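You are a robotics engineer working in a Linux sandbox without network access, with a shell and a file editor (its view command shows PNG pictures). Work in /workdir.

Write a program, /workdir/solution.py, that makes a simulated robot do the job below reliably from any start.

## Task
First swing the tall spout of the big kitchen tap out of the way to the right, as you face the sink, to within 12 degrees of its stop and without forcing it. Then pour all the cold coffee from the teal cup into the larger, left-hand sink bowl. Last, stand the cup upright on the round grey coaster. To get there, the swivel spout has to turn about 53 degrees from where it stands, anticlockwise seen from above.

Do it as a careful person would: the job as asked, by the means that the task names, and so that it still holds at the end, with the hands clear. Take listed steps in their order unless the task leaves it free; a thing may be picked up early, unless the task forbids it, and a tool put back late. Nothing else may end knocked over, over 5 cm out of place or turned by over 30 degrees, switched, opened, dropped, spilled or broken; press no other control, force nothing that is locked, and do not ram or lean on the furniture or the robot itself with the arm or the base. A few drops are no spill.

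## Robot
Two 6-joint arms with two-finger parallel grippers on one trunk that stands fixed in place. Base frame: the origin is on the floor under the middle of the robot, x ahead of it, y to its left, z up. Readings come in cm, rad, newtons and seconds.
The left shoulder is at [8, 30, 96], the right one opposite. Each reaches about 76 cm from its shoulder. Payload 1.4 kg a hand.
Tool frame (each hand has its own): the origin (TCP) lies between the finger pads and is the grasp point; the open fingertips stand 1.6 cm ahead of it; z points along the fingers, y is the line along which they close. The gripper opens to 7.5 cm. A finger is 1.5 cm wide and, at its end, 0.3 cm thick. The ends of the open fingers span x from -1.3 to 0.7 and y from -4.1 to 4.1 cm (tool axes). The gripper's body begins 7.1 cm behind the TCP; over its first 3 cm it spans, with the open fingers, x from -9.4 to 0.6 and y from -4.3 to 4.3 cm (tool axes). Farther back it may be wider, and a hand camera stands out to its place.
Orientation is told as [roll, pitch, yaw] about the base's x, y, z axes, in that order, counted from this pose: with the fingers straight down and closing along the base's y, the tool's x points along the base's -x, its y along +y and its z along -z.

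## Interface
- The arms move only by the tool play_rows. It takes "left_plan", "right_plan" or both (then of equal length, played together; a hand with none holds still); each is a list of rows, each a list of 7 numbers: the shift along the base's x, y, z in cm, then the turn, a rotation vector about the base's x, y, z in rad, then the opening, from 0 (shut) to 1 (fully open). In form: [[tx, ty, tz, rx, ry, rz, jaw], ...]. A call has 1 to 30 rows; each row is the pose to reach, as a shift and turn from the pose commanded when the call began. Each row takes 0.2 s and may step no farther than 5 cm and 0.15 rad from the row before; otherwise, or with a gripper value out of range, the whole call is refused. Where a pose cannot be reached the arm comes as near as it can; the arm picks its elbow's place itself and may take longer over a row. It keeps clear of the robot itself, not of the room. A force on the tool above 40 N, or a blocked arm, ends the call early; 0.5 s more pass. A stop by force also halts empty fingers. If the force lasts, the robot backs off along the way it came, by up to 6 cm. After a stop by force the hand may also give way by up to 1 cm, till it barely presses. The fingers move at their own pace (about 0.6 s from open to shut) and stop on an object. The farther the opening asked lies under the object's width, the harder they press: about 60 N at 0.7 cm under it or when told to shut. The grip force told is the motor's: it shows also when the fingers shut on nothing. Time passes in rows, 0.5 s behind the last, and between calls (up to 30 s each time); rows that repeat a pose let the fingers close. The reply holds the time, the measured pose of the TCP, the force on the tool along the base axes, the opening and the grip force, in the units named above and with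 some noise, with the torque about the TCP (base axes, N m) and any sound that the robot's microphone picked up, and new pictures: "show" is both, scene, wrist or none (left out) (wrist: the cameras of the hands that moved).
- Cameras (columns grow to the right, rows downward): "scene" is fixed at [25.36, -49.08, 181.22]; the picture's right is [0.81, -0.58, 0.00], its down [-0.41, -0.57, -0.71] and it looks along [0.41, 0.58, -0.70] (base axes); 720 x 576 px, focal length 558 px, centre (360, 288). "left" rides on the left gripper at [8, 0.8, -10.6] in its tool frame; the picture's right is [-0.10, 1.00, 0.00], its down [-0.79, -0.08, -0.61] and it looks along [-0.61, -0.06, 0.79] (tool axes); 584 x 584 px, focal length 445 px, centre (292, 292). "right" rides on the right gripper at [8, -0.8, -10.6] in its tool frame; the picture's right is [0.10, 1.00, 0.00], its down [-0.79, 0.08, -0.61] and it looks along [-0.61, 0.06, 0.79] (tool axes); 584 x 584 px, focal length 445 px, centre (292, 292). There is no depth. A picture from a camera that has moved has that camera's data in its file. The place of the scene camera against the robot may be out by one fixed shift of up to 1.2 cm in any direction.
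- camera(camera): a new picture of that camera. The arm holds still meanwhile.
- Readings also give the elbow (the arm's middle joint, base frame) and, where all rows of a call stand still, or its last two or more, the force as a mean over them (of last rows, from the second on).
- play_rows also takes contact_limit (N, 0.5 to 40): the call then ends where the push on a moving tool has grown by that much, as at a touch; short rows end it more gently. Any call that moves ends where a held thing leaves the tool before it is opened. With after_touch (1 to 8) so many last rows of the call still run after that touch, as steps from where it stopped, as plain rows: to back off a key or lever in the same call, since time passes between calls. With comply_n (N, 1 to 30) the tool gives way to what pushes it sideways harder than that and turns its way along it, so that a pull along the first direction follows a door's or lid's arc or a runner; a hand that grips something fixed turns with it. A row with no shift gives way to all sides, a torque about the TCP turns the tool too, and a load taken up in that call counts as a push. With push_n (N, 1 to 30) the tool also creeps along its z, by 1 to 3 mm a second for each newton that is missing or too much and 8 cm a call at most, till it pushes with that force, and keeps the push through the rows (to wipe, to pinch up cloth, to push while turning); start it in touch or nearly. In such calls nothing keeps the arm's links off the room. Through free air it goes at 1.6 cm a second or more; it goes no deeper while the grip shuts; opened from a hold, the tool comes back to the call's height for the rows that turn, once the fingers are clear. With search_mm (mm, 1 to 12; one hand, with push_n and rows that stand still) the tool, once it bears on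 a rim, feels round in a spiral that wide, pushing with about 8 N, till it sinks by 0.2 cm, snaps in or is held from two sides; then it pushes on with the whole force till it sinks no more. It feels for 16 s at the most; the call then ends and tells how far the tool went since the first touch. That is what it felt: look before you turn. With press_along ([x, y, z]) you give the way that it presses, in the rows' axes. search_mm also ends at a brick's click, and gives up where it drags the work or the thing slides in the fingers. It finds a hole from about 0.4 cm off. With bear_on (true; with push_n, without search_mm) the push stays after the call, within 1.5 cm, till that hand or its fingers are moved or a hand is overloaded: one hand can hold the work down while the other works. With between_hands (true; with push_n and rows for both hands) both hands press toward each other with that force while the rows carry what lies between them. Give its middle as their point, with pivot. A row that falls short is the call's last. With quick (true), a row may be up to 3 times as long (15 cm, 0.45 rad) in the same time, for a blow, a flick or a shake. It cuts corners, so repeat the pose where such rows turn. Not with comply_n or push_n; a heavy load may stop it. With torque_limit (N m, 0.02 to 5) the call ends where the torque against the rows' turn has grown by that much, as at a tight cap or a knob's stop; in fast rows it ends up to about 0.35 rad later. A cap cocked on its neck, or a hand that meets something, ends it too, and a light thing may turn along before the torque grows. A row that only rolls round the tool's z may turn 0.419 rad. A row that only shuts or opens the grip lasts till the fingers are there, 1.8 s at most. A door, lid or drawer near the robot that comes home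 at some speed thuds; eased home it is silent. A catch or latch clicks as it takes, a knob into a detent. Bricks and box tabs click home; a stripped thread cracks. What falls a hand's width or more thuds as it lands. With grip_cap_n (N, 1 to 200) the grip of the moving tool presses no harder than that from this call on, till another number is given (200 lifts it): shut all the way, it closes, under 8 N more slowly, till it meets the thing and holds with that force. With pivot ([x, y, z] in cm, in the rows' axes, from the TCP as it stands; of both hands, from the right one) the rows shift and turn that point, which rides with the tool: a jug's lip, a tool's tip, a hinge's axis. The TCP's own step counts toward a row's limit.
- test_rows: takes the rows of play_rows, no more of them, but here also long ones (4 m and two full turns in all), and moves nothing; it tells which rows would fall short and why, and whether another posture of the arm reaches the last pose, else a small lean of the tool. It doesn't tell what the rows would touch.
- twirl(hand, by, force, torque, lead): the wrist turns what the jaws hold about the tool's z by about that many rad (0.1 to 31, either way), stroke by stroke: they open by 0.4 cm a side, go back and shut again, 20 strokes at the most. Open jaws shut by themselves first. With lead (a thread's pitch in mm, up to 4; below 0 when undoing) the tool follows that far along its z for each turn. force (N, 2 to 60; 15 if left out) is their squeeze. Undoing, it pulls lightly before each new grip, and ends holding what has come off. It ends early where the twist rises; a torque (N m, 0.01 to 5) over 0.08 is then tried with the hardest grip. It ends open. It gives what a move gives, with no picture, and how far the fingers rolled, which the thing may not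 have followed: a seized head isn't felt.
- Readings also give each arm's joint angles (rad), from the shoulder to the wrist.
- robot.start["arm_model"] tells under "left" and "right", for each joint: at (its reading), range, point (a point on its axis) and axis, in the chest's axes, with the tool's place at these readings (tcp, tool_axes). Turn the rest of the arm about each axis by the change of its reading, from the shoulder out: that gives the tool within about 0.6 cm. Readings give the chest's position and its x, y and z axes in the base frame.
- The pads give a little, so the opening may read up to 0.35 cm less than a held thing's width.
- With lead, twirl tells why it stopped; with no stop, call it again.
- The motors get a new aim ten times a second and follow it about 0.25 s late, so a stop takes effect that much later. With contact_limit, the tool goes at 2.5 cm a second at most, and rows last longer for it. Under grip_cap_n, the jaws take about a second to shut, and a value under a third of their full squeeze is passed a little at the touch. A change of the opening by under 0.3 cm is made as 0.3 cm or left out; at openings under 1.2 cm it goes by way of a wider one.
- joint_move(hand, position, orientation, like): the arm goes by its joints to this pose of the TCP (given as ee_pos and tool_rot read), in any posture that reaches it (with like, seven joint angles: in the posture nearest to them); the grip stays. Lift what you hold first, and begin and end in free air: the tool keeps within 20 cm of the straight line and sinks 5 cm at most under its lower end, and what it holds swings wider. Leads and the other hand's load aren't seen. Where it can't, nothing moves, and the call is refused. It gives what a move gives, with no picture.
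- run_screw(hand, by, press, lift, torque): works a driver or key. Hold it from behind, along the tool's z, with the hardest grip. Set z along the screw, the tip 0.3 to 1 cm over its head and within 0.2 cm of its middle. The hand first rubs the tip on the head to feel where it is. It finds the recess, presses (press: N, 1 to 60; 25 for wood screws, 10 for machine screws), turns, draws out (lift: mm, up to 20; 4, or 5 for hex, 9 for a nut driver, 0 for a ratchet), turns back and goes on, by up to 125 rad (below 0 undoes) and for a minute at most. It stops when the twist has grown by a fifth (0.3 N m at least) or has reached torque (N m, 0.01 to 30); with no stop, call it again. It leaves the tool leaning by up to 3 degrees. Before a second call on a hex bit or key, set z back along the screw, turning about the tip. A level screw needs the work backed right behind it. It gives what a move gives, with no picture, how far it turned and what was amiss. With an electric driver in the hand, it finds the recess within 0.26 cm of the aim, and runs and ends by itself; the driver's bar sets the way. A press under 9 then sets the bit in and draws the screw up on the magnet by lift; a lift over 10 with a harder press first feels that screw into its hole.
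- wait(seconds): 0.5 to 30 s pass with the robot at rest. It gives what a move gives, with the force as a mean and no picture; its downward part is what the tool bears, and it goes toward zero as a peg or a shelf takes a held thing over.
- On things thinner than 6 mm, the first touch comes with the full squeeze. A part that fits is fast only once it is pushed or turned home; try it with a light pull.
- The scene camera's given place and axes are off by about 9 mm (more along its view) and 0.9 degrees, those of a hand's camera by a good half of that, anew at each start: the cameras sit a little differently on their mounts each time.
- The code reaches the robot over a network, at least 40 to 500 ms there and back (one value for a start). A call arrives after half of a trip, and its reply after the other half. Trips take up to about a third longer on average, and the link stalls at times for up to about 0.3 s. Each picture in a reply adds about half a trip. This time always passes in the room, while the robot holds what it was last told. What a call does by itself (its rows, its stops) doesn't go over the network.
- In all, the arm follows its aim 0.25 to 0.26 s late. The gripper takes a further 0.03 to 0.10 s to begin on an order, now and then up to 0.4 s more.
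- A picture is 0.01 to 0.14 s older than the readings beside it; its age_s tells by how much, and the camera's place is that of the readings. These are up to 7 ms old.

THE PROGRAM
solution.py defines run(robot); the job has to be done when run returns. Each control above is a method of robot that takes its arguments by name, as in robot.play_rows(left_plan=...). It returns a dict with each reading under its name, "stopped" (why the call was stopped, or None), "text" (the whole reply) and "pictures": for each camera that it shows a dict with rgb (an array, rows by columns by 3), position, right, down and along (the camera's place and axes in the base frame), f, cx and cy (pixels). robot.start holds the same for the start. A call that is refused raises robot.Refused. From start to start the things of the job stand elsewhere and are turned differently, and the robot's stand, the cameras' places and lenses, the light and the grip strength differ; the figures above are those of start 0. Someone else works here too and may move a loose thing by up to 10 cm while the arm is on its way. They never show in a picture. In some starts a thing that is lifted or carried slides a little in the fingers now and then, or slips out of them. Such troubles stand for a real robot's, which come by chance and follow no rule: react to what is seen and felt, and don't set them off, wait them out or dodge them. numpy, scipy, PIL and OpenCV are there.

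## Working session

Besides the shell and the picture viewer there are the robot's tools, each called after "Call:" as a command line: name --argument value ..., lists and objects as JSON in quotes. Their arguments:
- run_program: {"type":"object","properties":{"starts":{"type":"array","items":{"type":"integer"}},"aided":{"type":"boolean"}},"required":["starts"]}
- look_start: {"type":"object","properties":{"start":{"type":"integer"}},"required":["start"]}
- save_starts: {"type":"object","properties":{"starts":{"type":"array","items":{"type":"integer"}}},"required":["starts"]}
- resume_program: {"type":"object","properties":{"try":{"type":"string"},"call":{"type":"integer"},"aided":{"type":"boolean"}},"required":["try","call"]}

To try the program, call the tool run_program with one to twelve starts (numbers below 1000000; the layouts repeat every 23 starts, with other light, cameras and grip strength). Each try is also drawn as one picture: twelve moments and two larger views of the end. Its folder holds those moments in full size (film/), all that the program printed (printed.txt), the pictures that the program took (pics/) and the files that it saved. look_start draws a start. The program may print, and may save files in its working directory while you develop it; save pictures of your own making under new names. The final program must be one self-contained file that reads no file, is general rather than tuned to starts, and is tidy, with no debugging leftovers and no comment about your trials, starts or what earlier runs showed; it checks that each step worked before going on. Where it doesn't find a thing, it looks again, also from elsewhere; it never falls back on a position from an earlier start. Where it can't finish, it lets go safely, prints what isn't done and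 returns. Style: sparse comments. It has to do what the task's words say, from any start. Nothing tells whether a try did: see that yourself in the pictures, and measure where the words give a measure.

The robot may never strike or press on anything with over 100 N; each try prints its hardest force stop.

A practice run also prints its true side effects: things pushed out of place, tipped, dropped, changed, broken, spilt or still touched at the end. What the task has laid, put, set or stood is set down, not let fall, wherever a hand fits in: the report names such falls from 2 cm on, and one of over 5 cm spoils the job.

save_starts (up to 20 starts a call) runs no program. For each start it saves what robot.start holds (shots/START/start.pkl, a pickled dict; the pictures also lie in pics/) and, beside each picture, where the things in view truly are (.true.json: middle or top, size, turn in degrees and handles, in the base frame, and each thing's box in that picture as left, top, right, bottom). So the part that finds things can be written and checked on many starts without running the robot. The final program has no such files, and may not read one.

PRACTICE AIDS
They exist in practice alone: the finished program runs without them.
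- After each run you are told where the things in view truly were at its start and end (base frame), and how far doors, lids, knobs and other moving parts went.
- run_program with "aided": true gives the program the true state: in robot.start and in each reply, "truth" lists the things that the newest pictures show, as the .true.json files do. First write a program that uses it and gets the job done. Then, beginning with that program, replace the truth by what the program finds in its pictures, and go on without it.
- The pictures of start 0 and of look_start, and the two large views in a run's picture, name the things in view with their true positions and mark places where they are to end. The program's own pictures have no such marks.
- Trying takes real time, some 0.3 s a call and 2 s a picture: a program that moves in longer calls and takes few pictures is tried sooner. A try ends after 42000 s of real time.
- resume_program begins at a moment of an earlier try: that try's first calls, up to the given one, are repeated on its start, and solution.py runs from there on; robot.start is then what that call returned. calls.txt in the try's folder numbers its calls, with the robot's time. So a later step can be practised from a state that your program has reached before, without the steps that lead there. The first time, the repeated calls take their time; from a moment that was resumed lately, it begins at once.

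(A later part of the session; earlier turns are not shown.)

```bash
cd /workdir && cat src/f_job.py
```

```text
# ---------------------------------------------------------------- the job

CAMERA_IN_TOOL, CAMERA_TILT = np.array([8.0, 0.0, -10.6]), 37.7 * DEG
SWING, SWING_ENOUGH, TRAIL = 53 * DEG, 47 * DEG, 5 * DEG
FULL_WEIGHT, EMPTY_WEIGHT = 3.4, 2.6
LOADED_FLEX = 0.6  # A carried cup hangs this much farther out than the joints tell.
RIM_OPENING, SHUT_ON_NOTHING = 4.5, 0.12
RIM = np.array([0.0, 0.0, CUP_HEIGHT])
TURN_SPOUT = "swing the spout aside"
POUR = "pour the coffee into the big bowl"
STAND_CUP = "stand the cup on the coaster"


class Failed(Exception):
    """A step can't be finished."""


class Hitch(Exception):
    """The cup has to be put down and taken anew."""


def vantage(arm, target, dip, distance, aside=0.0, below=17 * DEG):
    """A pose from which the hand camera looks down on the target, under the fingertips."""
    yaw = arm.azimuth(target)
    changes = itertools.product(range(-35, 45, 5), (0, -3, -6, -9), (0, 5, 10))
    for steeper, farther, lower in sorted(changes, key=lambda c: abs(c[0]) - 3 * c[1] + 3 * c[2]):
        slope = dip + steeper * DEG
        eye = target - (distance + farther) * (np.cos(slope) * heading(yaw + aside) - np.sin(slope) * UP)
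        axes = tool(yaw, np.pi / 2 - CAMERA_TILT - slope + below + lower * DEG)
        pose = Pose(eye - axes @ CAMERA_IN_TOOL, axes)
        if (eye - arm.root) @ heading(yaw) > 11 and pose.pos[2] > COUNTER + 13 and arm.reaches(pose):
            return pose
    return None


def rim_hold(side, lean):
    """The cup in the tool frame, pinched by its left (1) or right (-1) wall as deep as the inner finger fits."""
    axes = tool(0.0, lean).T
    depth = np.interp(lean / DEG, [45, 50, 55, 60], [2.3, 1.85, 1.5, 1.2])
    return Pose(axes @ [-1.05, -3.05 * side, depth - CUP_HEIGHT], axes)


def spout_head(pivot, angle):
    return pivot + SPOUT_REACH * heading(angle) + SPOUT_GRIP_HEIGHT * UP


def at_spout(arm, pivot, angle, back):
    head = spout_head(pivot, angle)
    yaw = arm.azimuth(head)
    return Pose(head - back * heading(yaw), tool(yaw, 102 * DEG))


def facing_spout(arm, pivot, angle, back, lean):
    """A pose that shows the spout from a little to its side, as its distance can't be told end-on."""
    head = spout_head(pivot, angle)
    straight = wrap(arm.azimuth(head) - angle + np.pi)
    asides = np.array([26, 30, 34, 38, 42, -26, -30, -34, -38, -42]) * DEG
    yaws = angle - np.pi + np.r_[sorted(asides, key=lambda aside: abs(aside - straight)), straight]
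    poses = [Pose(head - back * heading(yaw), tool(yaw, lean)) for yaw in yaws]
    return next(filter(arm.reaches, poses), poses[-1])


def standing(held, foot, yaw):
    """The tool pose that stands a held cup upright on this spot."""
    return chain(Pose(foot, about("z", yaw)), inverse(held))


def backed_out(pose, height):
    """Up and back along the middle of the wedge-shaped fingers."""
    return shifted(pose, height * (UP - 0.55 * heading(bearing(pose.axes[:, 2]))))


def tilt(pose):
    return np.arccos(np.clip(pose.axes[2, 2], -1, 1))


def rim_shift(change):
    return change.pos + change.axes @ RIM - RIM


class Job:
    def __init__(self, robot):
        self.robot = robot
        self.left, self.right = Arm(robot, "left"), Arm(robot, "right")
        self.undone = [TURN_SPOUT, POUR, STAND_CUP]
        self.sink = self.cup_at = self.coaster_at = self.coaster_noted = None
        self.coaster_measured = False
        # The cup in the tool frame: as it is carried, as it was last seen, and as it was seen when gripped.
        self.held = self.seen = self.first_seen = None
        self.side, self.seen_width = 1, 0.0

    # Looking

    def scene(self):
        return View(self.robot.camera(camera="scene")["pictures"]["scene"])

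    def look(self, arm):
        picture = self.robot.camera(camera=arm.hand)["pictures"][arm.hand]
        view = View(picture, arm.pose.pos, arm.pose.axes @ arm.mount)
        for hull in gripper_hulls(arm.width):
            view.hide(arm.pose.pos + hull @ arm.pose.axes.T)
        return view

    def look_at(self, arm, target, *manner):
        pose = vantage(arm, target, *manner)
        if not pose:
            return None
        arm.move(pose)
        return self.look(arm)

    def survey(self, arm, target):
        """Views from the scene camera, then from the hand in several directions."""
        yield self.scene()
        for angle in (0, 25 * DEG, -25 * DEG):
            aim = arm.root + about("z", angle) @ (target - arm.root)
            view = self.look_at(arm, aim, 42 * DEG, 0.85 * apart(aim, arm.root), 0.0, 12 * DEG)
            if view:
                yield view
        self.park(arm)
        yield self.scene()

    def calibrate(self, arm):
        """Finds how the hand camera sits on its mount, from where it shows the fingers."""
        view = self.look(arm).within(arm.pose)
        view.free = np.ones_like(view.free)
        fit = view.locate(Shape(finger_edges(arm.width)), np.zeros(3), [0.5] * 3, skew=0.1 * DEG)
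        if fit.edges > 0.45:
            arm.mount = arm.mount - fit.pos

    def park(self, arm):
        if arm.aim.pos[2] < COUNTER + 10:
            above = np.r_[arm.aim.pos[:2], COUNTER + 10.5]
            rises = [Pose(above, tool(arm.azimuth(above), lean * DEG)) for lean in range(10, 100, 5)]
            arm.move(next(filter(arm.reaches, rises), rises[-1]))
        arm.move(Pose(arm.root + [22, 0, 11], tool(0.0, 20 * DEG)))

    def by_sink(self, x, y, z=0.0):
        return self.sink.pos + self.sink.axes @ [x, y, z]

    # The spout

    def inspect_tap(self, arm, pivot, angle, back, spread, angle_spread):
        for farther, lean in ((0, 0), (5, 6), (2, -6)):
            arm.move(facing_spout(arm, pivot, angle, back + farther, (83 - 0.8 * back + lean) * DEG))
            tap = find_tap(self.look(arm), pivot, spread, angle, angle_spread)
            if tap:
                return tap
        return None

    def seek_tap(self):
        for view in self.survey(self.right, np.array([65.0, -10.0, COUNTER])):
            sink = find_sink(view)
            tap = sink and find_tap(view, sink.pos, 1.5, sink.yaw + np.pi, 18 * DEG)
            tap = tap and self.inspect_tap(self.right, tap.pos, tap.yaw, 22, 2.5, 6 * DEG)
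            if tap:
                self.sink = Pose(np.r_[(sink.pos[:2] + 2 * tap.pos[:2]) / 3, COUNTER], about("z", sink.yaw / 2))
                return tap
        raise Failed("the tap was not found")

    def measure_tap(self, arm, tap):
        """Looks at the spout from close by till two looks in a row agree."""
        for _ in range(4):
            last, tap = tap, self.inspect_tap(arm, tap.pos, tap.yaw, 11, 1.5, 3 * DEG) or tap
            if apart(spout_head(last.pos, last.yaw), spout_head(tap.pos, tap.yaw)) < 1.3:
                break
        return tap

    def plan_swing(self, arm, tap, angle):
        """How far an arm can follow the spout's head, up to an angle, and how deep it can grip it for that."""
        plans = [(0.0, 0.0)]
        for depth in (1.5, 1.0, 0.5, 0.0):
            plans += [(a, depth) for a in itertools.takewhile(
                lambda a: arm.reaches(at_spout(arm, tap.pos, tap.yaw + a, -depth)), np.linspace(0, angle, 25))]
        return max(plans)

    def lead_spout(self, arm, tap, angle, limit, depth):
        """Leads the spout round by its head in a light grip; gives the angle that the hand went, and if it held."""
        asked = turned = 0.0
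        try:
            arm.move(at_spout(arm, tap.pos, tap.yaw, 7))
            arm.move(at_spout(arm, tap.pos, tap.yaw, -depth), step=1.5, contact_limit=25)
            arm.settle()
            origin = arm.pose.pos - depth * arm.pose.axes[:, 2]
            arm.grip(0.0, 8, grip_cap_n=10)
            for _ in range(4):
                more = min(angle - turned if asked else 0.9 * angle, limit - asked)
                if arm.width < 1.5 or more < DEG:
                    break
                steps = np.linspace(asked, asked + more, int(more / (2 * DEG)) + 3)[1:]
                arm.play([at_spout(arm, tap.pos, tap.yaw + a, -depth) for a in steps])
                asked += more
                chord = apart(arm.pose.pos - depth * arm.pose.axes[:, 2], origin)
                turned = 2 * np.arcsin(chord / (2 * SPOUT_REACH))
            held = arm.width > 1.5
            release = at_spout(arm, tap.pos, tap.yaw + turned, -depth)
        except Stopped:
            held, release, turned = False, arm.aim, wrap(bearing(arm.pose.pos - tap.pos) - tap.yaw)
        arm.jaw = FULL_OPENING
        arm.play([release] * 5, grip_cap_n=200)
        arm.move(shifted(release, -8.5 * heading(bearing(release.axes[:, 2]))), step=1.5)
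        return turned, held

    def swing_spout(self):
        tap, arm, start, swung = self.seek_tap(), self.right, None, 0.0
        for _ in range(5):
            if self.plan_swing(arm, tap, SWING - swung)[0] < TRAIL:
                self.park(arm)
                arm = self.left if arm is self.right else self.right
                tap = self.inspect_tap(arm, tap.pos, tap.yaw, 22, 2.5, 4 * DEG) or tap
            tap = self.measure_tap(arm, tap)
            start = tap.yaw if start is None else start
            limit, depth = self.plan_swing(arm, tap, SWING - swung + TRAIL)
            if not limit:
                continue
            turned, held = self.lead_spout(arm, tap, SWING - swung, limit, depth)
            after = self.inspect_tap(arm, tap.pos, tap.yaw + turned, 22, 1.5, (6 if held else 15) * DEG)
            swung += turned
            if after:
                swung = np.clip(after.yaw - start, swung - TRAIL, swung) if held else after.yaw - start
            elif not held:
                break
            if swung > SWING_ENOUGH:
                print(f"The spout has been swung by about {swung / DEG:.0f} degrees.")
                self.undone.remove(TURN_SPOUT)
                self.park(arm)
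                return
            tap = after or tap._replace(yaw=tap.yaw + turned)
        raise Failed("the spout did not turn far enough")

    # Taking the cup

    def follow_cup(self, guess):
        """Looks at the cup from above till it is where it was last seen."""
        for _ in range(3):
            view = self.look_at(self.left, guess + RIM / 2, 50 * DEG, 31)
            cup = view and find_cup(view, guess, 5)
            if not cup or apart(cup.pos, guess) < 5:
                return cup and (cup, view)
            guess = cup.pos
        return None

    def seek_cup(self):
        seen = self.cup_at is not None and self.follow_cup(self.cup_at)
        for view in () if seen else self.survey(self.left, self.by_sink(-42, 43)):
            cup = find_cup(view, self.by_sink(-42, 43), 12)
            seen = cup and self.follow_cup(cup.pos)
            if seen:
                break
        if not seen:
            raise Failed("the cup was not found standing on the counter")
        self.cup_at = seen[0].pos
        return seen

    def choose_hold(self, cup, handle):
        """Side, lean and yaw of a pinch that keeps the handle away from the fingers and from the lip."""
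        options = []
        for side in (1, -1):
            for lean in np.array([45, 50, 55, 60]) * DEG:
                for offset in np.arange(-30, 31, 5) * DEG:
                    yaw = self.left.azimuth(cup.pos) + offset
                    grasp = standing(rim_hold(side, lean), cup.pos, yaw)
                    gap = abs(wrap(handle - yaw - side * np.pi / 2))
                    if gap > 55 * DEG and self.left.reaches(grasp, shifted(grasp, 4 * UP)):
                        cost = abs(offset) + 4 * lean + 2 * max(0, gap - 150 * DEG) + 0.5 * max(0, 80 * DEG - gap)
                        options.append((cost, side, lean, yaw))
        if not options:
            raise Failed("the cup is out of reach")
        return min(options)[1:]

    def pinch(self, held, grasp):
        """Brings the fingers down round the cup's wall and shuts them, if the cup is seen there."""
        arm = self.left
        arm.move(backed_out(grasp, 4))
        arm.settle()
        arm.move(grasp, step=1.0)
        for _ in range(2):
            offset = find_held(self.look(arm), chain(arm.pose, held), [0.5, 0.5, 0.7])
            if not offset or np.linalg.norm(rim_shift(offset)) > 2.5:
                return False
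            if abs(rim_shift(offset)[2]) < 0.4:
                break
            arm.move(shifted(arm.aim, rim_shift(offset) * UP), step=1.0)
        arm.grip(0.0)
        gripped = SHUT_ON_NOTHING < arm.width < 2.4
        offset = gripped and find_held(self.look(arm), chain(arm.pose, held), [0.25, 0.15, 0.5])
        if not offset:
            arm.grip(RIM_OPENING)
            return False
        self.held = chain(held, Pose(rim_shift(offset), np.eye(3)))
        self.seen = self.first_seen = chain(held, offset)
        arm.load_at = self.held.pos + 4 * self.held.axes[:, 2]
        return True

    def pick_cup(self):
        arm = self.left
        for attempt in range(5):
            arm.jaw = RIM_OPENING
            cup, view = self.seek_cup()
            self.side, lean, yaw = self.choose_hold(cup, find_handle(view, cup))
            held = rim_hold(self.side, lean)
            arm.move(backed_out(standing(held, cup.pos, yaw), 5.5))
            near = find_cup(self.look(arm), cup.pos, 2)
            if not near or apart(near.pos, cup.pos) > 2.5 + 0.8 * attempt:
                continue
            grasp = standing(held, near.pos, yaw)
            if self.pinch(held, Pose(grasp.pos, turn(-(cup.skew + near.skew) * [0.5, 0.5, 0]) @ grasp.axes)):
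                arm.play([arm.aim] * 3, load=FULL_WEIGHT if POUR in self.undone else EMPTY_WEIGHT)
                arm.move(backed_out(arm.aim, 3), step=0.8)
                self.check_hold()
                return
            arm.move(backed_out(arm.aim, 6), step=1.5)
        raise Failed("the cup could not be gripped")

    def follow_hold(self):
        """Looks how the cup sits in the fingers now."""
        arm = self.left
        view = self.look(arm)
        change = arm.width > SHUT_ON_NOTHING and find_held(view, chain(arm.pose, self.seen), [0.2, 0.1, 0.4])
        if not change:
            raise Hitch("the cup has slipped")
        self.seen_width = arm.width
        if np.linalg.norm(rim_shift(change)) > 0.35 or tilt(change) > 3.5 * DEG:
            self.held, self.seen = chain(self.held, change), chain(self.seen, change)

    def check_hold(self):
        self.follow_hold()
        slide = chain(inverse(self.first_seen), self.seen)
        if tilt(slide) > 15 * DEG or rim_shift(slide)[2] < -1.2:
            raise Hitch("the cup has slid in the fingers")

    # Pouring

    def carry(self, foot, step=1.6):
        yaw = self.left.azimuth(foot) + self.side * 3.2 / apart(foot, self.left.root)
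        self.left.move(standing(self.held, foot, yaw), step=step, swing=0.06)

    def tipping(self, stage):
        """Tool pose at a stage of the pour from 0 to 1, with the cup's lip kept over the bowl."""
        arm = self.left
        bowl = self.by_sink(*BOWL_FROM_TAP)
        lean = np.arctan2(-self.held.axes[0, 2], -self.held.axes[2, 2])
        axes = tool(0.0, lean + (100 * DEG - lean) * stage, self.side * 1.92 * stage)
        to_lip = axes @ (self.held.pos + self.held.axes @ [0, -self.side * CUP_RADIUS, CUP_HEIGHT])
        to_wrist = axes @ WRIST_IN_TOOL - to_lip
        for reach in min(np.clip(apart(bowl, arm.root), 58, 65), 57 + 20 * stage) - np.arange(0, 5, 0.25):
            lip = arm.root + reach * heading(arm.azimuth(bowl))
            lip[2] = COUNTER + 12.5 - 4.5 * stage
            swing = about("z", arm.azimuth(lip) + np.arcsin(to_wrist[1] / reach))
            pose = Pose(lip - swing @ to_lip, swing @ axes)
            if arm.reaches(pose):
                break
        return pose

    def leave_bowl(self):
        stage = tilt(chain(self.left.aim, self.held)) / (110 * DEG)
        if stage > 0.1:
            self.left.play([self.tipping(s) for s in np.linspace(min(stage, 1), 0, 24)])
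        self.carry(self.by_sink(-44, 24, 4))

    def pour(self):
        arm = self.left
        x, y, _ = (chain(arm.aim, self.held).pos - self.sink.pos) @ self.sink.axes
        for y in sorted({y, min(y, 35), 24}, reverse=True):
            self.carry(self.by_sink(min(x, -41), y, 3.5))
            if arm.width < self.seen_width - 0.1:
                self.check_hold()
        arm.move(self.tipping(0), step=1.6, swing=0.06)
        self.check_hold()
        arm.play([self.tipping(s) for s in np.linspace(0, 0.35, 12)])
        arm.play([self.tipping(s) for s in np.linspace(0.35, 1, 28)], load=EMPTY_WEIGHT)
        arm.play([arm.aim] * 12)
        self.follow_hold()
        tipped = tilt(chain(arm.pose, self.held))
        if tipped < 98 * DEG:
            raise Hitch("the cup did not tip far enough")
        print(f"The cup has been tipped by about {tipped / DEG:.0f} degrees over the big bowl.")
        self.undone.remove(POUR)
        self.leave_bowl()

    # Setting the cup down

    def follow_coaster(self, guess):
        """Looks at the coaster from above till it is where it was last seen."""
        for _ in range(3):
            view = self.look_at(self.left, guess, 58 * DEG, 27, 0.0, 12 * DEG)
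            coaster = view and find_coaster(view, guess, 5)
            if not coaster or apart(coaster.pos, guess) < 4:
                return coaster
            guess = coaster.pos
        return None

    def seek_coaster(self):
        self.left.jaw, self.coaster_at = FULL_OPENING, None
        for view in self.survey(self.left, self.by_sink(-47, 43)):
            coaster = find_coaster(view, self.by_sink(-47, 43), 9)
            coaster = coaster and self.follow_coaster(coaster.pos)
            if coaster:
                self.coaster_at, self.coaster_measured = coaster.pos, True
                return

    def coaster_in_scene(self):
        """Where the scene camera shows the coaster, unless the arm hides it."""
        coaster = self.coaster_measured and find_coaster(self.scene(), self.coaster_at, 5)
        return coaster if coaster and coaster.edges > 0.55 else None

    def check_coaster(self):
        now = self.coaster_noted and self.coaster_in_scene()
        if now and apart(now.pos, self.coaster_noted.pos) > 1.3:
            self.coaster_at, self.coaster_measured = self.coaster_at + now.pos - self.coaster_noted.pos, False
        self.coaster_noted = None
        if not self.coaster_measured:
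            raise Hitch("the coaster has to be found again")

    def set_down(self, foot):
        """Lowers the cup till its weight no longer draws the hand down, and lets go."""
        arm = self.left
        self.carry(foot + 0.5 * UP, step=0.5)
        for _ in range(5):
            arm.play([arm.aim] * 6, load=0.0)
            sunk = arm.aim.pos[2] - arm.pose.pos[2]
            if abs(sunk) > 0.2:
                arm.move(shifted(arm.aim, -sunk * UP), step=0.5)
            if arm.aim.pos[2] - arm.pose.pos[2] < 0.3:
                break
        arm.grip(RIM_OPENING)
        self.cup_at, self.held = foot, None
        arm.move(backed_out(arm.aim, 6), step=1.2)

    def stand_cup(self):
        self.check_coaster()
        self.follow_hold()
        foot = self.coaster_at + COASTER_HEIGHT * UP - LOADED_FLEX * heading(self.left.azimuth(self.coaster_at))
        self.carry(foot + 2.5 * UP)
        self.left.settle()
        self.follow_hold()
        self.set_down(foot)

    def off_coaster(self):
        """How far the standing cup is from the coaster's middle; the next aim is shifted by that much."""
        for dip, aside, below in np.array([[50, 0, 15], [40, 20, 10], [40, -20, 10]]) * DEG:
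            view = self.look_at(self.left, self.cup_at + 2 * UP, dip, 32, aside, below)
            cup = view and find_cup(view, self.cup_at, 3)
            coaster = cup and find_covered(view, cup)
            if coaster:
                self.coaster_at = self.coaster_at + (coaster.pos - cup.pos) * [1, 1, 0]
                return apart(cup.pos, coaster.pos)
        self.coaster_measured = False
        return np.inf

    def let_go(self):
        """Frees the left hand; a cup that is still in it is first stood on the counter."""
        arm = self.left
        if self.held and arm.width > SHUT_ON_NOTHING:
            if ((arm.aim.pos - self.sink.pos) @ self.sink.axes)[1] < 24:
                self.leave_bowl()
            avoid = self.cup_at if self.coaster_at is None else self.coaster_at
            spots = self.cup_at, self.by_sink(-42, 36), self.by_sink(-42, 50)
            foot = min(spots, key=lambda p: apart(p, arm.aim.pos) + 10 * max(0, 9 - apart(p, avoid)))
            self.carry(foot + 2.5 * UP)
            self.set_down(foot)
        else:
            if self.held:
                self.cup_at = np.r_[chain(arm.pose, self.held).pos[:2], COUNTER]
            else:
                arm.grip(RIM_OPENING)
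            self.held, arm.load = None, 0.0
            arm.move(backed_out(arm.aim, max(0.0, COUNTER + 14 - arm.aim.pos[2])), step=1.5)

    def deliver(self):
        """Takes the cup, empties it if it is still full, and sets it down where the coaster was seen."""
        for attempt in range(10):
            try:
                if attempt:
                    self.let_go()
                if not self.coaster_measured:
                    self.seek_coaster()
                self.pick_cup()
                if POUR in self.undone:
                    self.pour()
                return self.stand_cup()
            except (Hitch, Stopped) as trouble:
                print(f"Taking the cup anew: {trouble}")
        raise Failed("the cup could not be brought to the coaster")

    def pour_and_stand(self):
        self.seek_coaster()
        self.coaster_noted = self.coaster_in_scene()
        if not self.coaster_noted:
            self.park(self.left)
            self.coaster_noted = self.coaster_in_scene()
        for tolerance in (1.4, 1.7, 2.0, 2.3):
            self.deliver()
            if self.off_coaster() < tolerance:
                print("The cup stands on the coaster.")
                self.undone.remove(STAND_CUP)
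                return
        raise Failed("the cup was not seen on the coaster's middle")

    def work(self):
        for arm in (self.right, self.left):
            arm.jaw = FULL_OPENING
            self.park(arm)
            self.calibrate(arm)
        self.swing_spout()
        self.pour_and_stand()

    def withdraw(self):
        if self.held:
            self.let_go()
        for arm in (self.left, self.right):
            self.park(arm)


def run(robot):
    job = Job(robot)
    for part in (job.work, job.withdraw):
        try:
            part()
        except (Failed, Hitch, Stopped, robot.Refused) as trouble:
            print(f"Stopped: {trouble}")
    if job.undone:
        print("Not done: " + "; ".join(job.undone) + ".")
```

Call:
run_program --starts '[81,82,83,84,85,86,87,88,89,90,91,92]' --aided false

```text
start 81: the program ran to its end; ended at 129 s after 60 calls; force stops 0; side effects: none; picture: runs/018_start81/film.png
truly, at the start (base frame, cm): swivel spout middle [84.0, -13.7, 113.7], turned to -35.0 degrees (shut -49.0, open 21.0); teal coffee cup middle [56.4, 23.2, 95.8], turned 175.0 degrees; sink middle [64.3, -6.6, 77.5], turned -90.0 degrees; slate coaster middle [45.4, 36.3, 91.8], turned 106.0 degrees; blue sponge middle [60.0, -28.7, 88.9]; sink stopper middle [56.0, 2.0, 69.4], turned -90.0 degrees; disposer plate middle [61.7, -44.3, 59.4], turned to 0.0 degrees (shut 0.0, open 360.0); fork middle [68.8, 14.8, 102.6], turned -90.0 degrees; cutlery drawer middle [59.6, 42.3, 77.7], slid to 0.0 (shut 0.0, open 44.5); fork middle [70.3, 14.9, 102.5], turned -90.0 degrees
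truly, at the end (base frame, cm): swivel spout middle [85.8, -20.8, 113.7], turned to 15.3 degrees (shut -49.0, open 21.0); teal coffee cup middle [43.7, 36.3, 96.4], turned -170.0 degrees; sink middle [64.3, -6.6, 77.5], turned -90.0 degrees; slate coaster middle [45.4, 36.3, 91.8], turned 105.0 degrees; blue sponge middle [60.0, -28.7, 88.9]; fork middle [67.3, 17.7, 102.4], turned 90.0 degrees; green bowl middle [70.1, 32.1, 99.6], turned -91.0 degrees; fork middle [68.8, 14.8, 102.6], turned -90.0 degrees
truly, parts that move: swivel spout turns from -49 (shut) to 21 (open) degrees: -35 at the start, -35.1 to 15.3 on the way, 15.3 at the end; disposer plate turns from 0 (shut) to 360 (open) degrees: 0 at the start, 0 to 0 on the way, 0 at the end; cutlery drawer slides from 0 (shut) to 445 (open) mm: 0 at the start, 0 to 0 on the way, 0 at the end; tap lever turns from 0 (shut) to 48 (open) degrees: 0 at the start, 0 to 0 on the way, 0 at the end; hand soap pump slides from 0 (shut) to 12 (open) mm: -0 at the start, -0 to -0 on the way, -0 at the end; counter soap pump slides from 0 (shut) to 13 (open) mm: -0 at the start, -0 to -0 on the way, -0 at the end
The spout has been swung by about 50 degrees.
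The cup has been tipped by about 111 degrees over the big bowl.
The cup stands on the coaster.

start 82: the program ran to its end; ended at 133 s after 65 calls; force stops 0; side effects: none; picture: runs/018_start82/film.png
truly, at the start (base frame, cm): swivel spout middle [89.0, -8.7, 113.7], turned to -35.0 degrees (shut -49.0, open 21.0); teal coffee cup middle [59.7, 26.0, 95.8], turned 83.0 degrees; sink middle [69.3, -1.6, 77.5], turned -90.0 degrees; slate coaster middle [44.0, 39.9, 91.8], turned -108.0 degrees; blue sponge middle [65.0, -23.7, 88.9]; cutlery drawer middle [64.6, 47.3, 77.7], slid to 0.0 (shut 0.0, open 44.5); sink stopper middle [61.0, 7.0, 69.4], turned -90.0 degrees; fork middle [72.3, 22.7, 102.4], turned 90.0 degrees; clean sign magnet middle [40.3, -70.5, 72.5], turned -90.0 degrees
truly, at the end (base frame, cm): swivel spout middle [90.9, -15.9, 113.7], turned to 16.5 degrees (shut -49.0, open 21.0); teal coffee cup middle [43.2, 41.4, 96.4], turned 118.0 degrees; sink middle [69.3, -1.6, 77.5], turned -90.0 degrees; slate coaster middle [44.0, 39.9, 91.8], turned -108.0 degrees; blue sponge middle [65.0, -23.7, 88.9]
truly, parts that move: swivel spout turns from -49 (shut) to 21 (open) degrees: -35 at the start, -35.4 to 16.5 on the way, 16.5 at the end; cutlery drawer slides from 0 (shut) to 445 (open) mm: 0 at the start, 0 to 0 on the way, 0 at the end; tap lever turns from 0 (shut) to 48 (open) degrees: 0 at the start, 0 to 0 on the way, 0 at the end; hand soap pump slides from 0 (shut) to 12 (open) mm: -0 at the start, -0 to -0 on the way, -0 at the end; counter soap pump slides from 0 (shut) to 13 (open) mm: -0 at the start, -0 to -0 on the way, -0 at the end; filter tap lever turns from 0 (shut) to 50 (open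) degrees: -0 at the start, -0 to -0 on the way, -0 at the end
The spout has been swung by about 51 degrees.
The cup has been tipped by about 110 degrees over the big bowl.
The cup stands on the coaster.

start 83: the program ran to its end; ended at 126 s after 61 calls; force stops 0; side effects: none; picture: runs/018_start83/film.png
truly, at the start (base frame, cm): swivel spout middle [84.0, -13.7, 113.7], turned to -35.0 degrees (shut -49.0, open 21.0); teal coffee cup middle [56.8, 28.8, 95.8], turned 75.0 degrees; sink middle [64.3, -6.6, 77.5], turned -90.0 degrees; slate coaster middle [38.1, 23.7, 91.8], turned 99.0 degrees; blue sponge middle [60.0, -28.7, 88.9]; sink stopper middle [56.0, 2.0, 69.4], turned -90.0 degrees; fork middle [68.8, 14.8, 102.6], turned -90.0 degrees; fork middle [70.3, 14.9, 102.5], turned -90.0 degrees; cutlery drawer middle [59.6, 42.3, 77.7], slid to 0.0 (shut 0.0, open 44.5)
truly, at the end (base frame, cm): swivel spout middle [85.8, -20.8, 113.7], turned to 15.5 degrees (shut -49.0, open 21.0); teal coffee cup middle [38.7, 25.0, 96.4], turned 49.0 degrees; sink middle [64.3, -6.6, 77.5], turned -90.0 degrees; slate coaster middle [38.1, 23.7, 91.8], turned 99.0 degrees; blue sponge middle [60.0, -28.7, 88.9]; fork middle [67.3, 17.7, 102.4], turned 90.0 degrees; green bowl middle [70.1, 32.1, 99.6], turned -91.0 degrees; fork middle [68.8, 14.8, 102.6], turned -90.0 degrees
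truly, parts that move: swivel spout turns from -49 (shut) to 21 (open) degrees: -35 at the start, -35.6 to 15.5 on the way, 15.5 at the end; cutlery drawer slides from 0 (shut) to 445 (open) mm: 0 at the start, 0 to 0 on the way, 0 at the end; tap lever turns from 0 (shut) to 48 (open) degrees: 0 at the start, 0 to 0 on the way, 0 at the end; hand soap pump slides from 0 (shut) to 12 (open) mm: -0 at the start, -0 to -0 on the way, -0 at the end; counter soap pump slides from 0 (shut) to 13 (open) mm: -0 at the start, -0 to -0 on the way, -0 at the end
The spout has been swung by about 51 degrees.
The cup has been tipped by about 111 degrees over the big bowl.
The cup stands on the coaster.

start 84: the program ran to its end; ended at 131 s after 64 calls; force stops 0; side effects: none; picture: runs/018_start84/film.png
truly, at the start (base frame, cm): swivel spout middle [89.0, -8.7, 113.7], turned to -35.0 degrees (shut -49.0, open 21.0); teal coffee cup middle [61.1, 30.9, 95.8], turned -48.0 degrees; sink middle [69.3, -1.6, 77.5], turned -90.0 degrees; slate coaster middle [46.6, 35.0, 91.8], turned 100.0 degrees; blue sponge middle [65.0, -23.7, 88.9]; cutlery drawer middle [64.6, 47.3, 77.7], slid to 0.0 (shut 0.0, open 44.5); sink stopper middle [61.0, 7.0, 69.4], turned -90.0 degrees; fork middle [72.3, 22.7, 102.4], turned 90.0 degrees
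truly, at the end (base frame, cm): swivel spout middle [91.1, -16.1, 113.7], turned to 17.8 degrees (shut -49.0, open 21.0); teal coffee cup middle [47.2, 34.1, 96.4], turned -53.0 degrees; sink middle [69.3, -1.6, 77.5], turned -90.0 degrees; slate coaster middle [46.6, 35.0, 91.8], turned 100.0 degrees; blue sponge middle [65.0, -23.7, 88.9]
truly, parts that move: swivel spout turns from -49 (shut) to 21 (open) degrees: -35 at the start, -35 to 17.8 on the way, 17.8 at the end; cutlery drawer slides from 0 (shut) to 445 (open) mm: 0 at the start, 0 to 0 on the way, 0 at the end; tap lever turns from 0 (shut) to 48 (open) degrees: 0 at the start, 0 to 0 on the way, 0 at the end; hand soap pump slides from 0 (shut) to 12 (open) mm: -0 at the start, -0 to -0 on the way, -0 at the end; counter soap pump slides from 0 (shut) to 13 (open) mm: -0 at the start, -0 to -0 on the way, -0 at the end
The spout has been swung by about 53 degrees.
The cup has been tipped by about 110 degrees over the big bowl.
The cup stands on the coaster.

start 85: the program ran to its end; ended at 161 s after 84 calls; force stops 0; side effects: none; picture: runs/018_start85/film.png
truly, at the start (base frame, cm): swivel spout middle [89.0, -13.7, 113.7], turned to -35.0 degrees (shut -49.0, open 21.0); teal coffee cup middle [60.8, 27.9, 95.8], turned -150.0 degrees; sink middle [69.3, -6.6, 77.5], turned -90.0 degrees; slate coaster middle [46.5, 29.6, 91.8], turned -142.0 degrees; blue sponge middle [65.0, -28.7, 88.9]; cutlery drawer middle [64.6, 42.3, 77.7], slid to 0.0 (shut 0.0, open 44.5)
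truly, at the end (base frame, cm): swivel spout middle [90.9, -20.8, 113.7], turned to 15.8 degrees (shut -49.0, open 21.0); teal coffee cup middle [46.0, 28.4, 96.4], turned -101.0 degrees; sink middle [69.3, -6.6, 77.5], turned -90.0 degrees; slate coaster middle [46.5, 29.6, 91.8], turned -142.0 degrees; blue sponge middle [65.0, -28.7, 88.9]
truly, parts that move: swivel spout turns from -49 (shut) to 21 (open) degrees: -35 at the start, -35.3 to 15.8 on the way, 15.8 at the end; cutlery drawer slides from 0 (shut) to 445 (open) mm: 0 at the start, 0 to 0 on the way, 0 at the end; tap lever turns from 0 (shut) to 48 (open) degrees: 0 at the start, 0 to 0 on the way, 0 at the end; hand soap pump slides from 0 (shut) to 12 (open) mm: -0 at the start, -0 to -0 on the way, -0 at the end; counter soap pump slides from 0 (shut) to 13 (open) mm: -0 at the start, -0 to -0 on the way, -0 at the end
The spout has been swung by about 51 degrees.
Taking the cup anew: the cup has slid in the fingers
The cup has been tipped by about 108 degrees over the big bowl.
The cup stands on the coaster.

start 86: the program ran to its end; ended at 165 s after 66 calls; force stops 0; side effects: none; picture: runs/018_start86/film.png
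truly, at the start (base frame, cm): swivel spout middle [84.0, -13.7, 113.7], turned to -35.0 degrees (shut -49.0, open 21.0); teal coffee cup middle [50.7, 21.5, 95.8], turned 82.0 degrees; sink middle [64.3, -6.6, 77.5], turned -90.0 degrees; slate coaster middle [51.1, 34.8, 91.8], turned 17.0 degrees; blue sponge middle [60.0, -28.7, 88.9]; sink stopper middle [56.0, 2.0, 69.4], turned -90.0 degrees; fork middle [68.8, 14.8, 102.6], turned -90.0 degrees; fork middle [70.3, 14.9, 102.5], turned -90.0 degrees; cutlery drawer middle [59.6, 42.3, 77.7], slid to 0.0 (shut 0.0, open 44.5)
truly, at the end (base frame, cm): swivel spout middle [85.9, -20.9, 113.7], turned to 16.3 degrees (shut -49.0, open 21.0); teal coffee cup middle [50.5, 36.5, 96.4], turned 123.0 degrees; sink middle [64.3, -6.6, 77.5], turned -90.0 degrees; slate coaster middle [51.1, 34.8, 91.8], turned 17.0 degrees; blue sponge middle [60.0, -28.7, 88.9]; fork middle [67.3, 17.7, 102.4], turned 90.0 degrees; green bowl middle [70.1, 32.1, 99.6], turned -91.0 degrees; fork middle [68.8, 14.8, 102.6], turned -90.0 degrees
truly, parts that move: swivel spout turns from -49 (shut) to 21 (open) degrees: -35 at the start, -35 to 16.3 on the way, 16.3 at the end; cutlery drawer slides from 0 (shut) to 445 (open) mm: 0 at the start, 0 to 0 on the way, 0 at the end; tap lever turns from 0 (shut) to 48 (open) degrees: 0 at the start, 0 to 0 on the way, 0 at the end; hand soap pump slides from 0 (shut) to 12 (open) mm: -0 at the start, -0 to -0 on the way, -0 at the end; counter soap pump slides from 0 (shut) to 13 (open) mm: -0 at the start, -0 to -0 on the way, -0 at the end
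The spout has been swung by about 51 degrees.
The cup has been tipped by about 109 degrees over the big bowl.
The cup stands on the coaster.

start 87: the program ran to its end; ended at 135 s after 66 calls; force stops 0; side effects: none; picture: runs/018_start87/film.png
truly, at the start (base frame, cm): swivel spout middle [84.0, -18.7, 113.7], turned to -35.0 degrees (shut -49.0, open 21.0); teal coffee cup middle [54.9, 23.7, 95.8], turned -157.0 degrees; sink middle [64.3, -11.6, 77.5], turned -90.0 degrees; slate coaster middle [41.5, 16.4, 91.8], turned -8.0 degrees; blue sponge middle [60.0, -33.7, 88.9]; sink stopper middle [56.0, -3.0, 69.4], turned -90.0 degrees; fork middle [68.8, 9.8, 102.6], turned -90.0 degrees; fork middle [70.3, 9.9, 102.5], turned -90.0 degrees; fork middle [67.3, 12.7, 102.4], turned 90.0 degrees; cutlery drawer middle [59.6, 37.3, 77.7], slid to 0.0 (shut 0.0, open 44.5)
truly, at the end (base frame, cm): swivel spout middle [85.8, -25.8, 113.7], turned to 15.4 degrees (shut -49.0, open 21.0); teal coffee cup middle [39.9, 15.6, 96.4], turned -155.0 degrees; sink middle [64.3, -11.6, 77.5], turned -90.0 degrees; slate coaster middle [41.5, 16.4, 91.8], turned -8.0 degrees; blue sponge middle [60.0, -33.7, 88.9]; green bowl middle [70.1, 27.1, 99.6], turned -91.0 degrees; fork middle [67.3, 12.7, 102.4], turned 90.0 degrees; cutlery drawer middle [59.6, 37.3, 77.7], slid to 0.0 (shut 0.0, open 44.5)
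truly, parts that move: swivel spout turns from -49 (shut) to 21 (open) degrees: -35 at the start, -35.2 to 15.4 on the way, 15.4 at the end; cutlery drawer slides from 0 (shut) to 445 (open) mm: 0 at the start, 0 to 0 on the way, 0 at the end; tap lever turns from 0 (shut) to 48 (open) degrees: 0 at the start, 0 to 0 on the way, 0 at the end; hand soap pump slides from 0 (shut) to 12 (open) mm: -0 at the start, -0 to -0 on the way, -0 at the end; counter soap pump slides from 0 (shut) to 13 (open) mm: -0 at the start, -0 to -0 on the way, -0 at the end
The spout has been swung by about 50 degrees.
The cup has been tipped by about 111 degrees over the big bowl.
The cup stands on the coaster.

start 88: the program ran to its end; ended at 134 s after 67 calls; force stops 0; side effects: none; picture: runs/018_start88/film.png
truly, at the start (base frame, cm): swivel spout middle [84.0, -13.7, 113.7], turned to -35.0 degrees (shut -49.0, open 21.0); teal coffee cup middle [57.4, 25.0, 95.8], turned -103.0 degrees; sink middle [64.3, -6.6, 77.5], turned -90.0 degrees; slate coaster middle [38.1, 20.6, 91.8], turned 173.0 degrees; blue sponge middle [60.0, -28.7, 88.9]; sink stopper middle [56.0, 2.0, 69.4], turned -90.0 degrees; cutlery drawer middle [59.6, 42.3, 77.7], slid to 0.0 (shut 0.0, open 44.5); green bowl middle [70.1, 32.1, 99.6], turned -91.0 degrees; fork middle [68.8, 14.8, 102.6], turned -90.0 degrees; fork middle [70.3, 14.9, 102.5], turned -90.0 degrees
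truly, at the end (base frame, cm): swivel spout middle [85.9, -20.9, 113.7], turned to 16.3 degrees (shut -49.0, open 21.0); teal coffee cup middle [36.6, 19.0, 96.4], turned -117.0 degrees; sink middle [64.3, -6.6, 77.5], turned -90.0 degrees; slate coaster middle [38.1, 20.6, 91.8], turned 173.0 degrees; blue sponge middle [60.0, -28.7, 88.9]; fork middle [67.3, 17.7, 102.4], turned 90.0 degrees; green bowl middle [70.1, 32.1, 99.6], turned -91.0 degrees; fork middle [68.8, 14.8, 102.6], turned -90.0 degrees
truly, parts that move: swivel spout turns from -49 (shut) to 21 (open) degrees: -35 at the start, -35 to 16.3 on the way, 16.3 at the end; cutlery drawer slides from 0 (shut) to 445 (open) mm: 0 at the start, 0 to 0 on the way, 0 at the end; tap lever turns from 0 (shut) to 48 (open) degrees: 0 at the start, 0 to 0 on the way, 0 at the end; hand soap pump slides from 0 (shut) to 12 (open) mm: -0 at the start, -0 to -0 on the way, -0 at the end; counter soap pump slides from 0 (shut) to 13 (open) mm: -0 at the start, -0 to -0 on the way, -0 at the end
The spout has been swung by about 52 degrees.
The cup has been tipped by about 111 degrees over the big bowl.
The cup stands on the coaster.

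start 89: the program ran to its end; ended at 130 s after 63 calls; force stops 0; side effects: none; picture: runs/018_start89/film.png
truly, at the start (base frame, cm): swivel spout middle [84.0, -13.7, 113.7], turned to -35.0 degrees (shut -49.0, open 21.0); teal coffee cup middle [53.6, 25.6, 95.8], turned -134.0 degrees; sink middle [64.3, -6.6, 77.5], turned -90.0 degrees; slate coaster middle [39.4, 29.2, 91.8], turned -127.0 degrees; blue sponge middle [60.0, -28.7, 88.9]; sink stopper middle [56.0, 2.0, 69.4], turned -90.0 degrees; fork middle [68.8, 14.8, 102.6], turned -90.0 degrees; fork middle [70.3, 14.9, 102.5], turned -90.0 degrees; cutlery drawer middle [59.6, 42.3, 77.7], slid to 0.0 (shut 0.0, open 44.5)
truly, at the end (base frame, cm): swivel spout middle [85.8, -20.8, 113.7], turned to 15.7 degrees (shut -49.0, open 21.0); teal coffee cup middle [39.6, 27.7, 96.4], turned -102.0 degrees; sink middle [64.3, -6.6, 77.5], turned -90.0 degrees; slate coaster middle [39.4, 29.2, 91.8], turned -127.0 degrees; blue sponge middle [60.0, -28.7, 88.9]; fork middle [67.3, 17.7, 102.4], turned 90.0 degrees; green bowl middle [70.1, 32.1, 99.6], turned -91.0 degrees; fork middle [68.8, 14.8, 102.6], turned -90.0 degrees; cutlery drawer middle [59.6, 42.3, 77.7], slid to 0.0 (shut 0.0, open 44.5)
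truly, parts that move: swivel spout turns from -49 (shut) to 21 (open) degrees: -35 at the start, -35.6 to 15.7 on the way, 15.7 at the end; cutlery drawer slides from 0 (shut) to 445 (open) mm: 0 at the start, 0 to 0 on the way, 0 at the end; tap lever turns from 0 (shut) to 48 (open) degrees: 0 at the start, 0 to 0 on the way, 0 at the end; hand soap pump slides from 0 (shut) to 12 (open) mm: -0 at the start, -0 to -0 on the way, -0 at the end; counter soap pump slides from 0 (shut) to 13 (open) mm: -0 at the start, -0 to -0 on the way, -0 at the end
The spout has been swung by about 50 degrees.
The cup has been tipped by about 111 degrees over the big bowl.
The cup stands on the coaster.

start 90: the program ran to its end; ended at 144 s after 64 calls; force stops 0; side effects: none; picture: runs/018_start90/film.png
truly, at the start (base frame, cm): swivel spout middle [79.0, 11.3, 113.7], turned to -35.0 degrees (shut -49.0, open 21.0); teal coffee cup middle [50.2, 48.1, 95.8], turned -24.0 degrees; sink middle [59.3, 18.4, 77.5], turned -90.0 degrees; slate coaster middle [33.1, 59.7, 91.8], turned -178.0 degrees; blue sponge middle [55.0, -3.7, 88.9]; sink stopper middle [51.0, 27.0, 69.4], turned -90.0 degrees; fork middle [63.8, 39.8, 102.6], turned -90.0 degrees; fork middle [62.3, 42.7, 102.4], turned 90.0 degrees; fork middle [65.3, 39.9, 102.5], turned -90.0 degrees; dessert spoon middle [64.8, -38.4, 100.8], turned 92.0 degrees; disposer plate middle [56.7, -19.3, 59.4], turned to 0.0 degrees (shut 0.0, open 360.0); dessert spoon middle [66.2, -38.4, 100.8], turned 93.0 degrees; pink rag middle [43.9, -49.1, 92.2], its own corners [[47.6, -37.6, 92.0], [56.3, -46.9, 91.8], [44.2, -62.6, 91.9], [30.7, -48.0, 91.9]], 86% lying open; red serving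 spoon middle [66.7, 43.5, 106.4], turned 103.0 degrees; dessert spoon middle [67.7, -38.4, 100.8], turned 93.0 degrees; dessert spoon middle [69.1, -38.4, 100.8], turned 94.0 degrees
truly, at the end (base frame, cm): swivel spout middle [81.0, 4.0, 113.7], turned to 17.4 degrees (shut -49.0, open 21.0); teal coffee cup middle [34.5, 59.4, 96.4], turned 2.0 degrees; sink middle [59.3, 18.4, 77.5], turned -90.0 degrees; slate coaster middle [33.1, 59.8, 91.8], turned -178.0 degrees; pink rag middle [43.9, -49.1, 92.2], its own corners [[47.6, -37.6, 92.0], [56.3, -46.9, 91.8], [44.2, -62.6, 91.9], [30.7, -48.0, 91.9]], 86% lying open; fork middle [62.3, 42.7, 102.4], turned 90.0 degrees; fork middle [63.8, 39.8, 102.6], turned -90.0 degrees; dessert spoon middle [64.8, -38.4, 100.8], turned 92.0 degrees; fork middle [65.3, 39.9, 102.5], turned -90.0 degrees; dessert spoon middle [66.2, -38.4, 100.8], turned 93.0 degrees; clean sign magnet middle [30.3, -50.5, 72.5], turned -90.0 degrees; dessert spoon middle [67.7, -38.4, 100.8], turned 93.0 degrees; red serving spoon middle [66.7, 43.5, 106.4], turned 103.0 degrees; dessert spoon middle [69.1, -38.4, 100.8], turned 94.0 degrees; blue sponge middle [55.0, -3.7, 88.9]
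truly, parts that move: swivel spout turns from -49 (shut) to 21 (open) degrees: -35 at the start, -35.1 to 17.4 on the way, 17.4 at the end; disposer plate turns from 0 (shut) to 360 (open) degrees: 0 at the start, 0 to 0 on the way, 0 at the end; cutlery drawer slides from 0 (shut) to 445 (open) mm: 0 at the start, 0 to 0 on the way, 0 at the end; tap lever turns from 0 (shut) to 48 (open) degrees: 0 at the start, 0 to 0 on the way, 0 at the end; hand soap pump slides from 0 (shut) to 12 (open) mm: -0 at the start, -0 to -0 on the way, -0 at the end; counter soap pump slides from 0 (shut) to 13 (open) mm: -0 at the start, -0 to -0 on the way, -0 at the end; filter tap lever turns from 0 (shut) to 50 (open) degrees: -0 at the start, -0 to -0 on the way, -0 at the end
The spout has been swung by about 51 degrees.
The cup has been tipped by about 110 degrees over the big bowl.
The cup stands on the coaster.

start 91: the program ran to its end; ended at 143 s after 63 calls; force stops 0; side effects: none; picture: runs/018_start91/film.png
truly, at the start (base frame, cm): swivel spout middle [84.0, -13.7, 113.7], turned to -35.0 degrees (shut -49.0, open 21.0); teal coffee cup middle [56.1, 26.9, 95.8], turned -87.0 degrees; sink middle [64.3, -6.6, 77.5], turned -90.0 degrees; slate coaster middle [41.3, 21.3, 91.8], turned -113.0 degrees; blue sponge middle [60.0, -28.7, 88.9]; sink stopper middle [56.0, 2.0, 69.4], turned -90.0 degrees; disposer plate middle [61.7, -44.3, 59.4], turned to 0.0 degrees (shut 0.0, open 360.0); fork middle [68.8, 14.8, 102.6], turned -90.0 degrees; fork middle [70.3, 14.9, 102.5], turned -90.0 degrees; cutlery drawer middle [59.6, 42.3, 77.7], slid to 0.0 (shut 0.0, open 44.5)
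truly, at the end (base frame, cm): swivel spout middle [85.8, -20.8, 113.7], turned to 15.7 degrees (shut -49.0, open 21.0); teal coffee cup middle [42.0, 19.2, 96.4], turned -53.0 degrees; sink middle [64.3, -6.6, 77.5], turned -90.0 degrees; slate coaster middle [41.3, 21.3, 91.8], turned -113.0 degrees; blue sponge middle [60.0, -28.7, 88.9]; fork middle [67.3, 17.7, 102.4], turned 90.0 degrees; green bowl middle [70.1, 32.1, 99.6], turned -91.0 degrees; fork middle [68.8, 14.8, 102.6], turned -90.0 degrees; cutlery drawer middle [59.6, 42.3, 77.7], slid to 0.0 (shut 0.0, open 44.5)
truly, parts that move: swivel spout turns from -49 (shut) to 21 (open) degrees: -35 at the start, -35.8 to 15.7 on the way, 15.7 at the end; disposer plate turns from 0 (shut) to 360 (open) degrees: 0 at the start, 0 to 0 on the way, 0 at the end; cutlery drawer slides from 0 (shut) to 445 (open) mm: 0 at the start, 0 to 0 on the way, 0 at the end; tap lever turns from 0 (shut) to 48 (open) degrees: 0 at the start, 0 to 0 on the way, 0 at the end; hand soap pump slides from 0 (shut) to 12 (open) mm: -0 at the start, -0 to -0 on the way, -0 at the end; counter soap pump slides from 0 (shut) to 13 (open) mm: -0 at the start, -0 to -0 on the way, -0 at the end
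The spout has been swung by about 50 degrees.
The cup has been tipped by about 110 degrees over the big bowl.
The cup stands on the coaster.

start 92: the program ran to its end; ended at 128 s after 65 calls; force stops 0; side effects: none; picture: runs/018_start92/film.png
truly, at the start (base frame, cm): swivel spout middle [89.0, -13.7, 113.7], turned to -35.0 degrees (shut -49.0, open 21.0); teal coffee cup middle [61.0, 25.9, 95.8], turned -105.0 degrees; sink middle [69.3, -6.6, 77.5], turned -90.0 degrees; slate coaster middle [47.3, 25.2, 91.8], turned 102.0 degrees; blue sponge middle [65.0, -28.7, 88.9]; cutlery drawer middle [64.6, 42.3, 77.7], slid to 0.0 (shut 0.0, open 44.5)
truly, at the end (base frame, cm): swivel spout middle [90.7, -20.7, 113.7], turned to 14.2 degrees (shut -49.0, open 21.0); teal coffee cup middle [46.4, 23.6, 96.4], turned -112.0 degrees; sink middle [69.3, -6.6, 77.5], turned -90.0 degrees; slate coaster middle [47.3, 25.2, 91.8], turned 101.0 degrees; blue sponge middle [65.0, -28.7, 88.9]
truly, parts that move: swivel spout turns from -49 (shut) to 21 (open) degrees: -35 at the start, -36.3 to 14.2 on the way, 14.2 at the end; cutlery drawer slides from 0 (shut) to 445 (open) mm: 0 at the start, 0 to 0 on the way, 0 at the end; tap lever turns from 0 (shut) to 48 (open) degrees: 0 at the start, 0 to 0 on the way, 0 at the end; hand soap pump slides from 0 (shut) to 12 (open) mm: -0 at the start, -0 to -0 on the way, -0 at the end; counter soap pump slides from 0 (shut) to 13 (open) mm: -0 at the start, -0 to -0 on the way, -0 at the end
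The spout has been swung by about 49 degrees.
The cup has been tipped by about 111 degrees over the big bowl.
The cup stands on the coaster.
```

View /workdir/runs/018_start85/film.png

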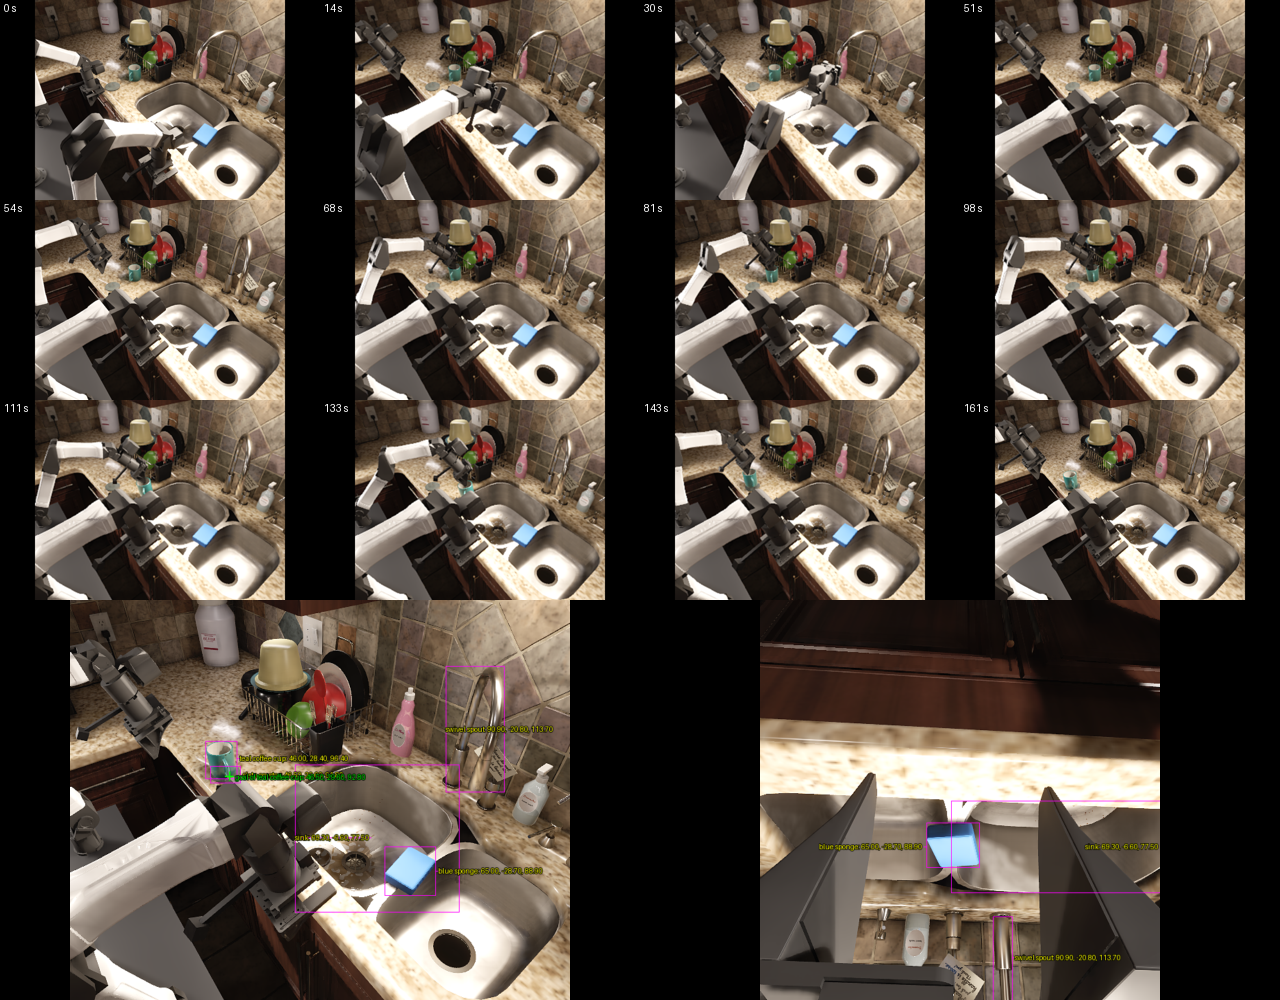

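```bash
cd /workdir && cp solution.py old/solution_v5.py && cp -r src old/src_v5 && ls runs/018_start85 runs/018_start85/film && cat runs/018_start86/calls.txt | cut -c1-140 | tail -70
```

```text
runs/018_start85:
calls.txt
film
film.png
pics
printed.txt
solution.py

runs/018_start85/film:
00_0s.png
01_14s.png
02_30s.png
03_51s.png
04_54s.png
05_68s.png
06_81s.png
07_98s.png
08_111s.png
09_133s.png
10_143s.png
11_161s.png
1 2.8 s play_rows
2 6.5 s play_rows
3 7.0 s camera
4 10.5 s play_rows
5 10.9 s camera
6 11.7 s camera
7 17.2 s play_rows
8 17.6 s camera
9 21.2 s play_rows
10 21.6 s camera
11 25.6 s play_rows
12 30.5 s play_rows
13 36.0 s play_rows
14 42.1 s play_rows
15 44.8 s play_rows
16 46.9 s play_rows
17 50.1 s play_rows
18 53.4 s play_rows
19 53.8 s camera
20 59.0 s play_rows
21 59.4 s camera
22 61.7 s play_rows
23 62.1 s camera
24 65.7 s play_rows
25 66.1 s camera
26 67.1 s camera
27 71.0 s play_rows
28 71.5 s camera
29 72.5 s camera
30 76.0 s play_rows
31 76.4 s camera
32 80.3 s play_rows
33 80.7 s camera
34 82.9 s play_rows
35 84.3 s play_rows
36 85.6 s play_rows
37 88.4 s play_rows
38 88.8 s camera
39 91.4 s play_rows
40 91.8 s camera
41 93.9 s play_rows
42 96.7 s play_rows
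43 97.1 s camera
44 101.0 s play_rows
45 102.8 s play_rows
46 106.3 s play_rows
47 110.0 s play_rows
48 110.5 s camera
49 114.4 s play_rows
50 121.2 s play_rows
51 124.7 s play_rows
52 125.2 s camera
53 131.6 s play_rows
54 135.3 s play_rows
55 135.7 s camera
56 142.7 s play_rows
57 143.2 s camera
58 146.4 s play_rows
59 148.8 s play_rows
60 150.5 s play_rows
61 153.1 s play_rows
62 156.2 s play_rows
63 158.8 s play_rows
64 159.2 s camera
65 162.8 s play_rows
66 164.3 s play_rows
```

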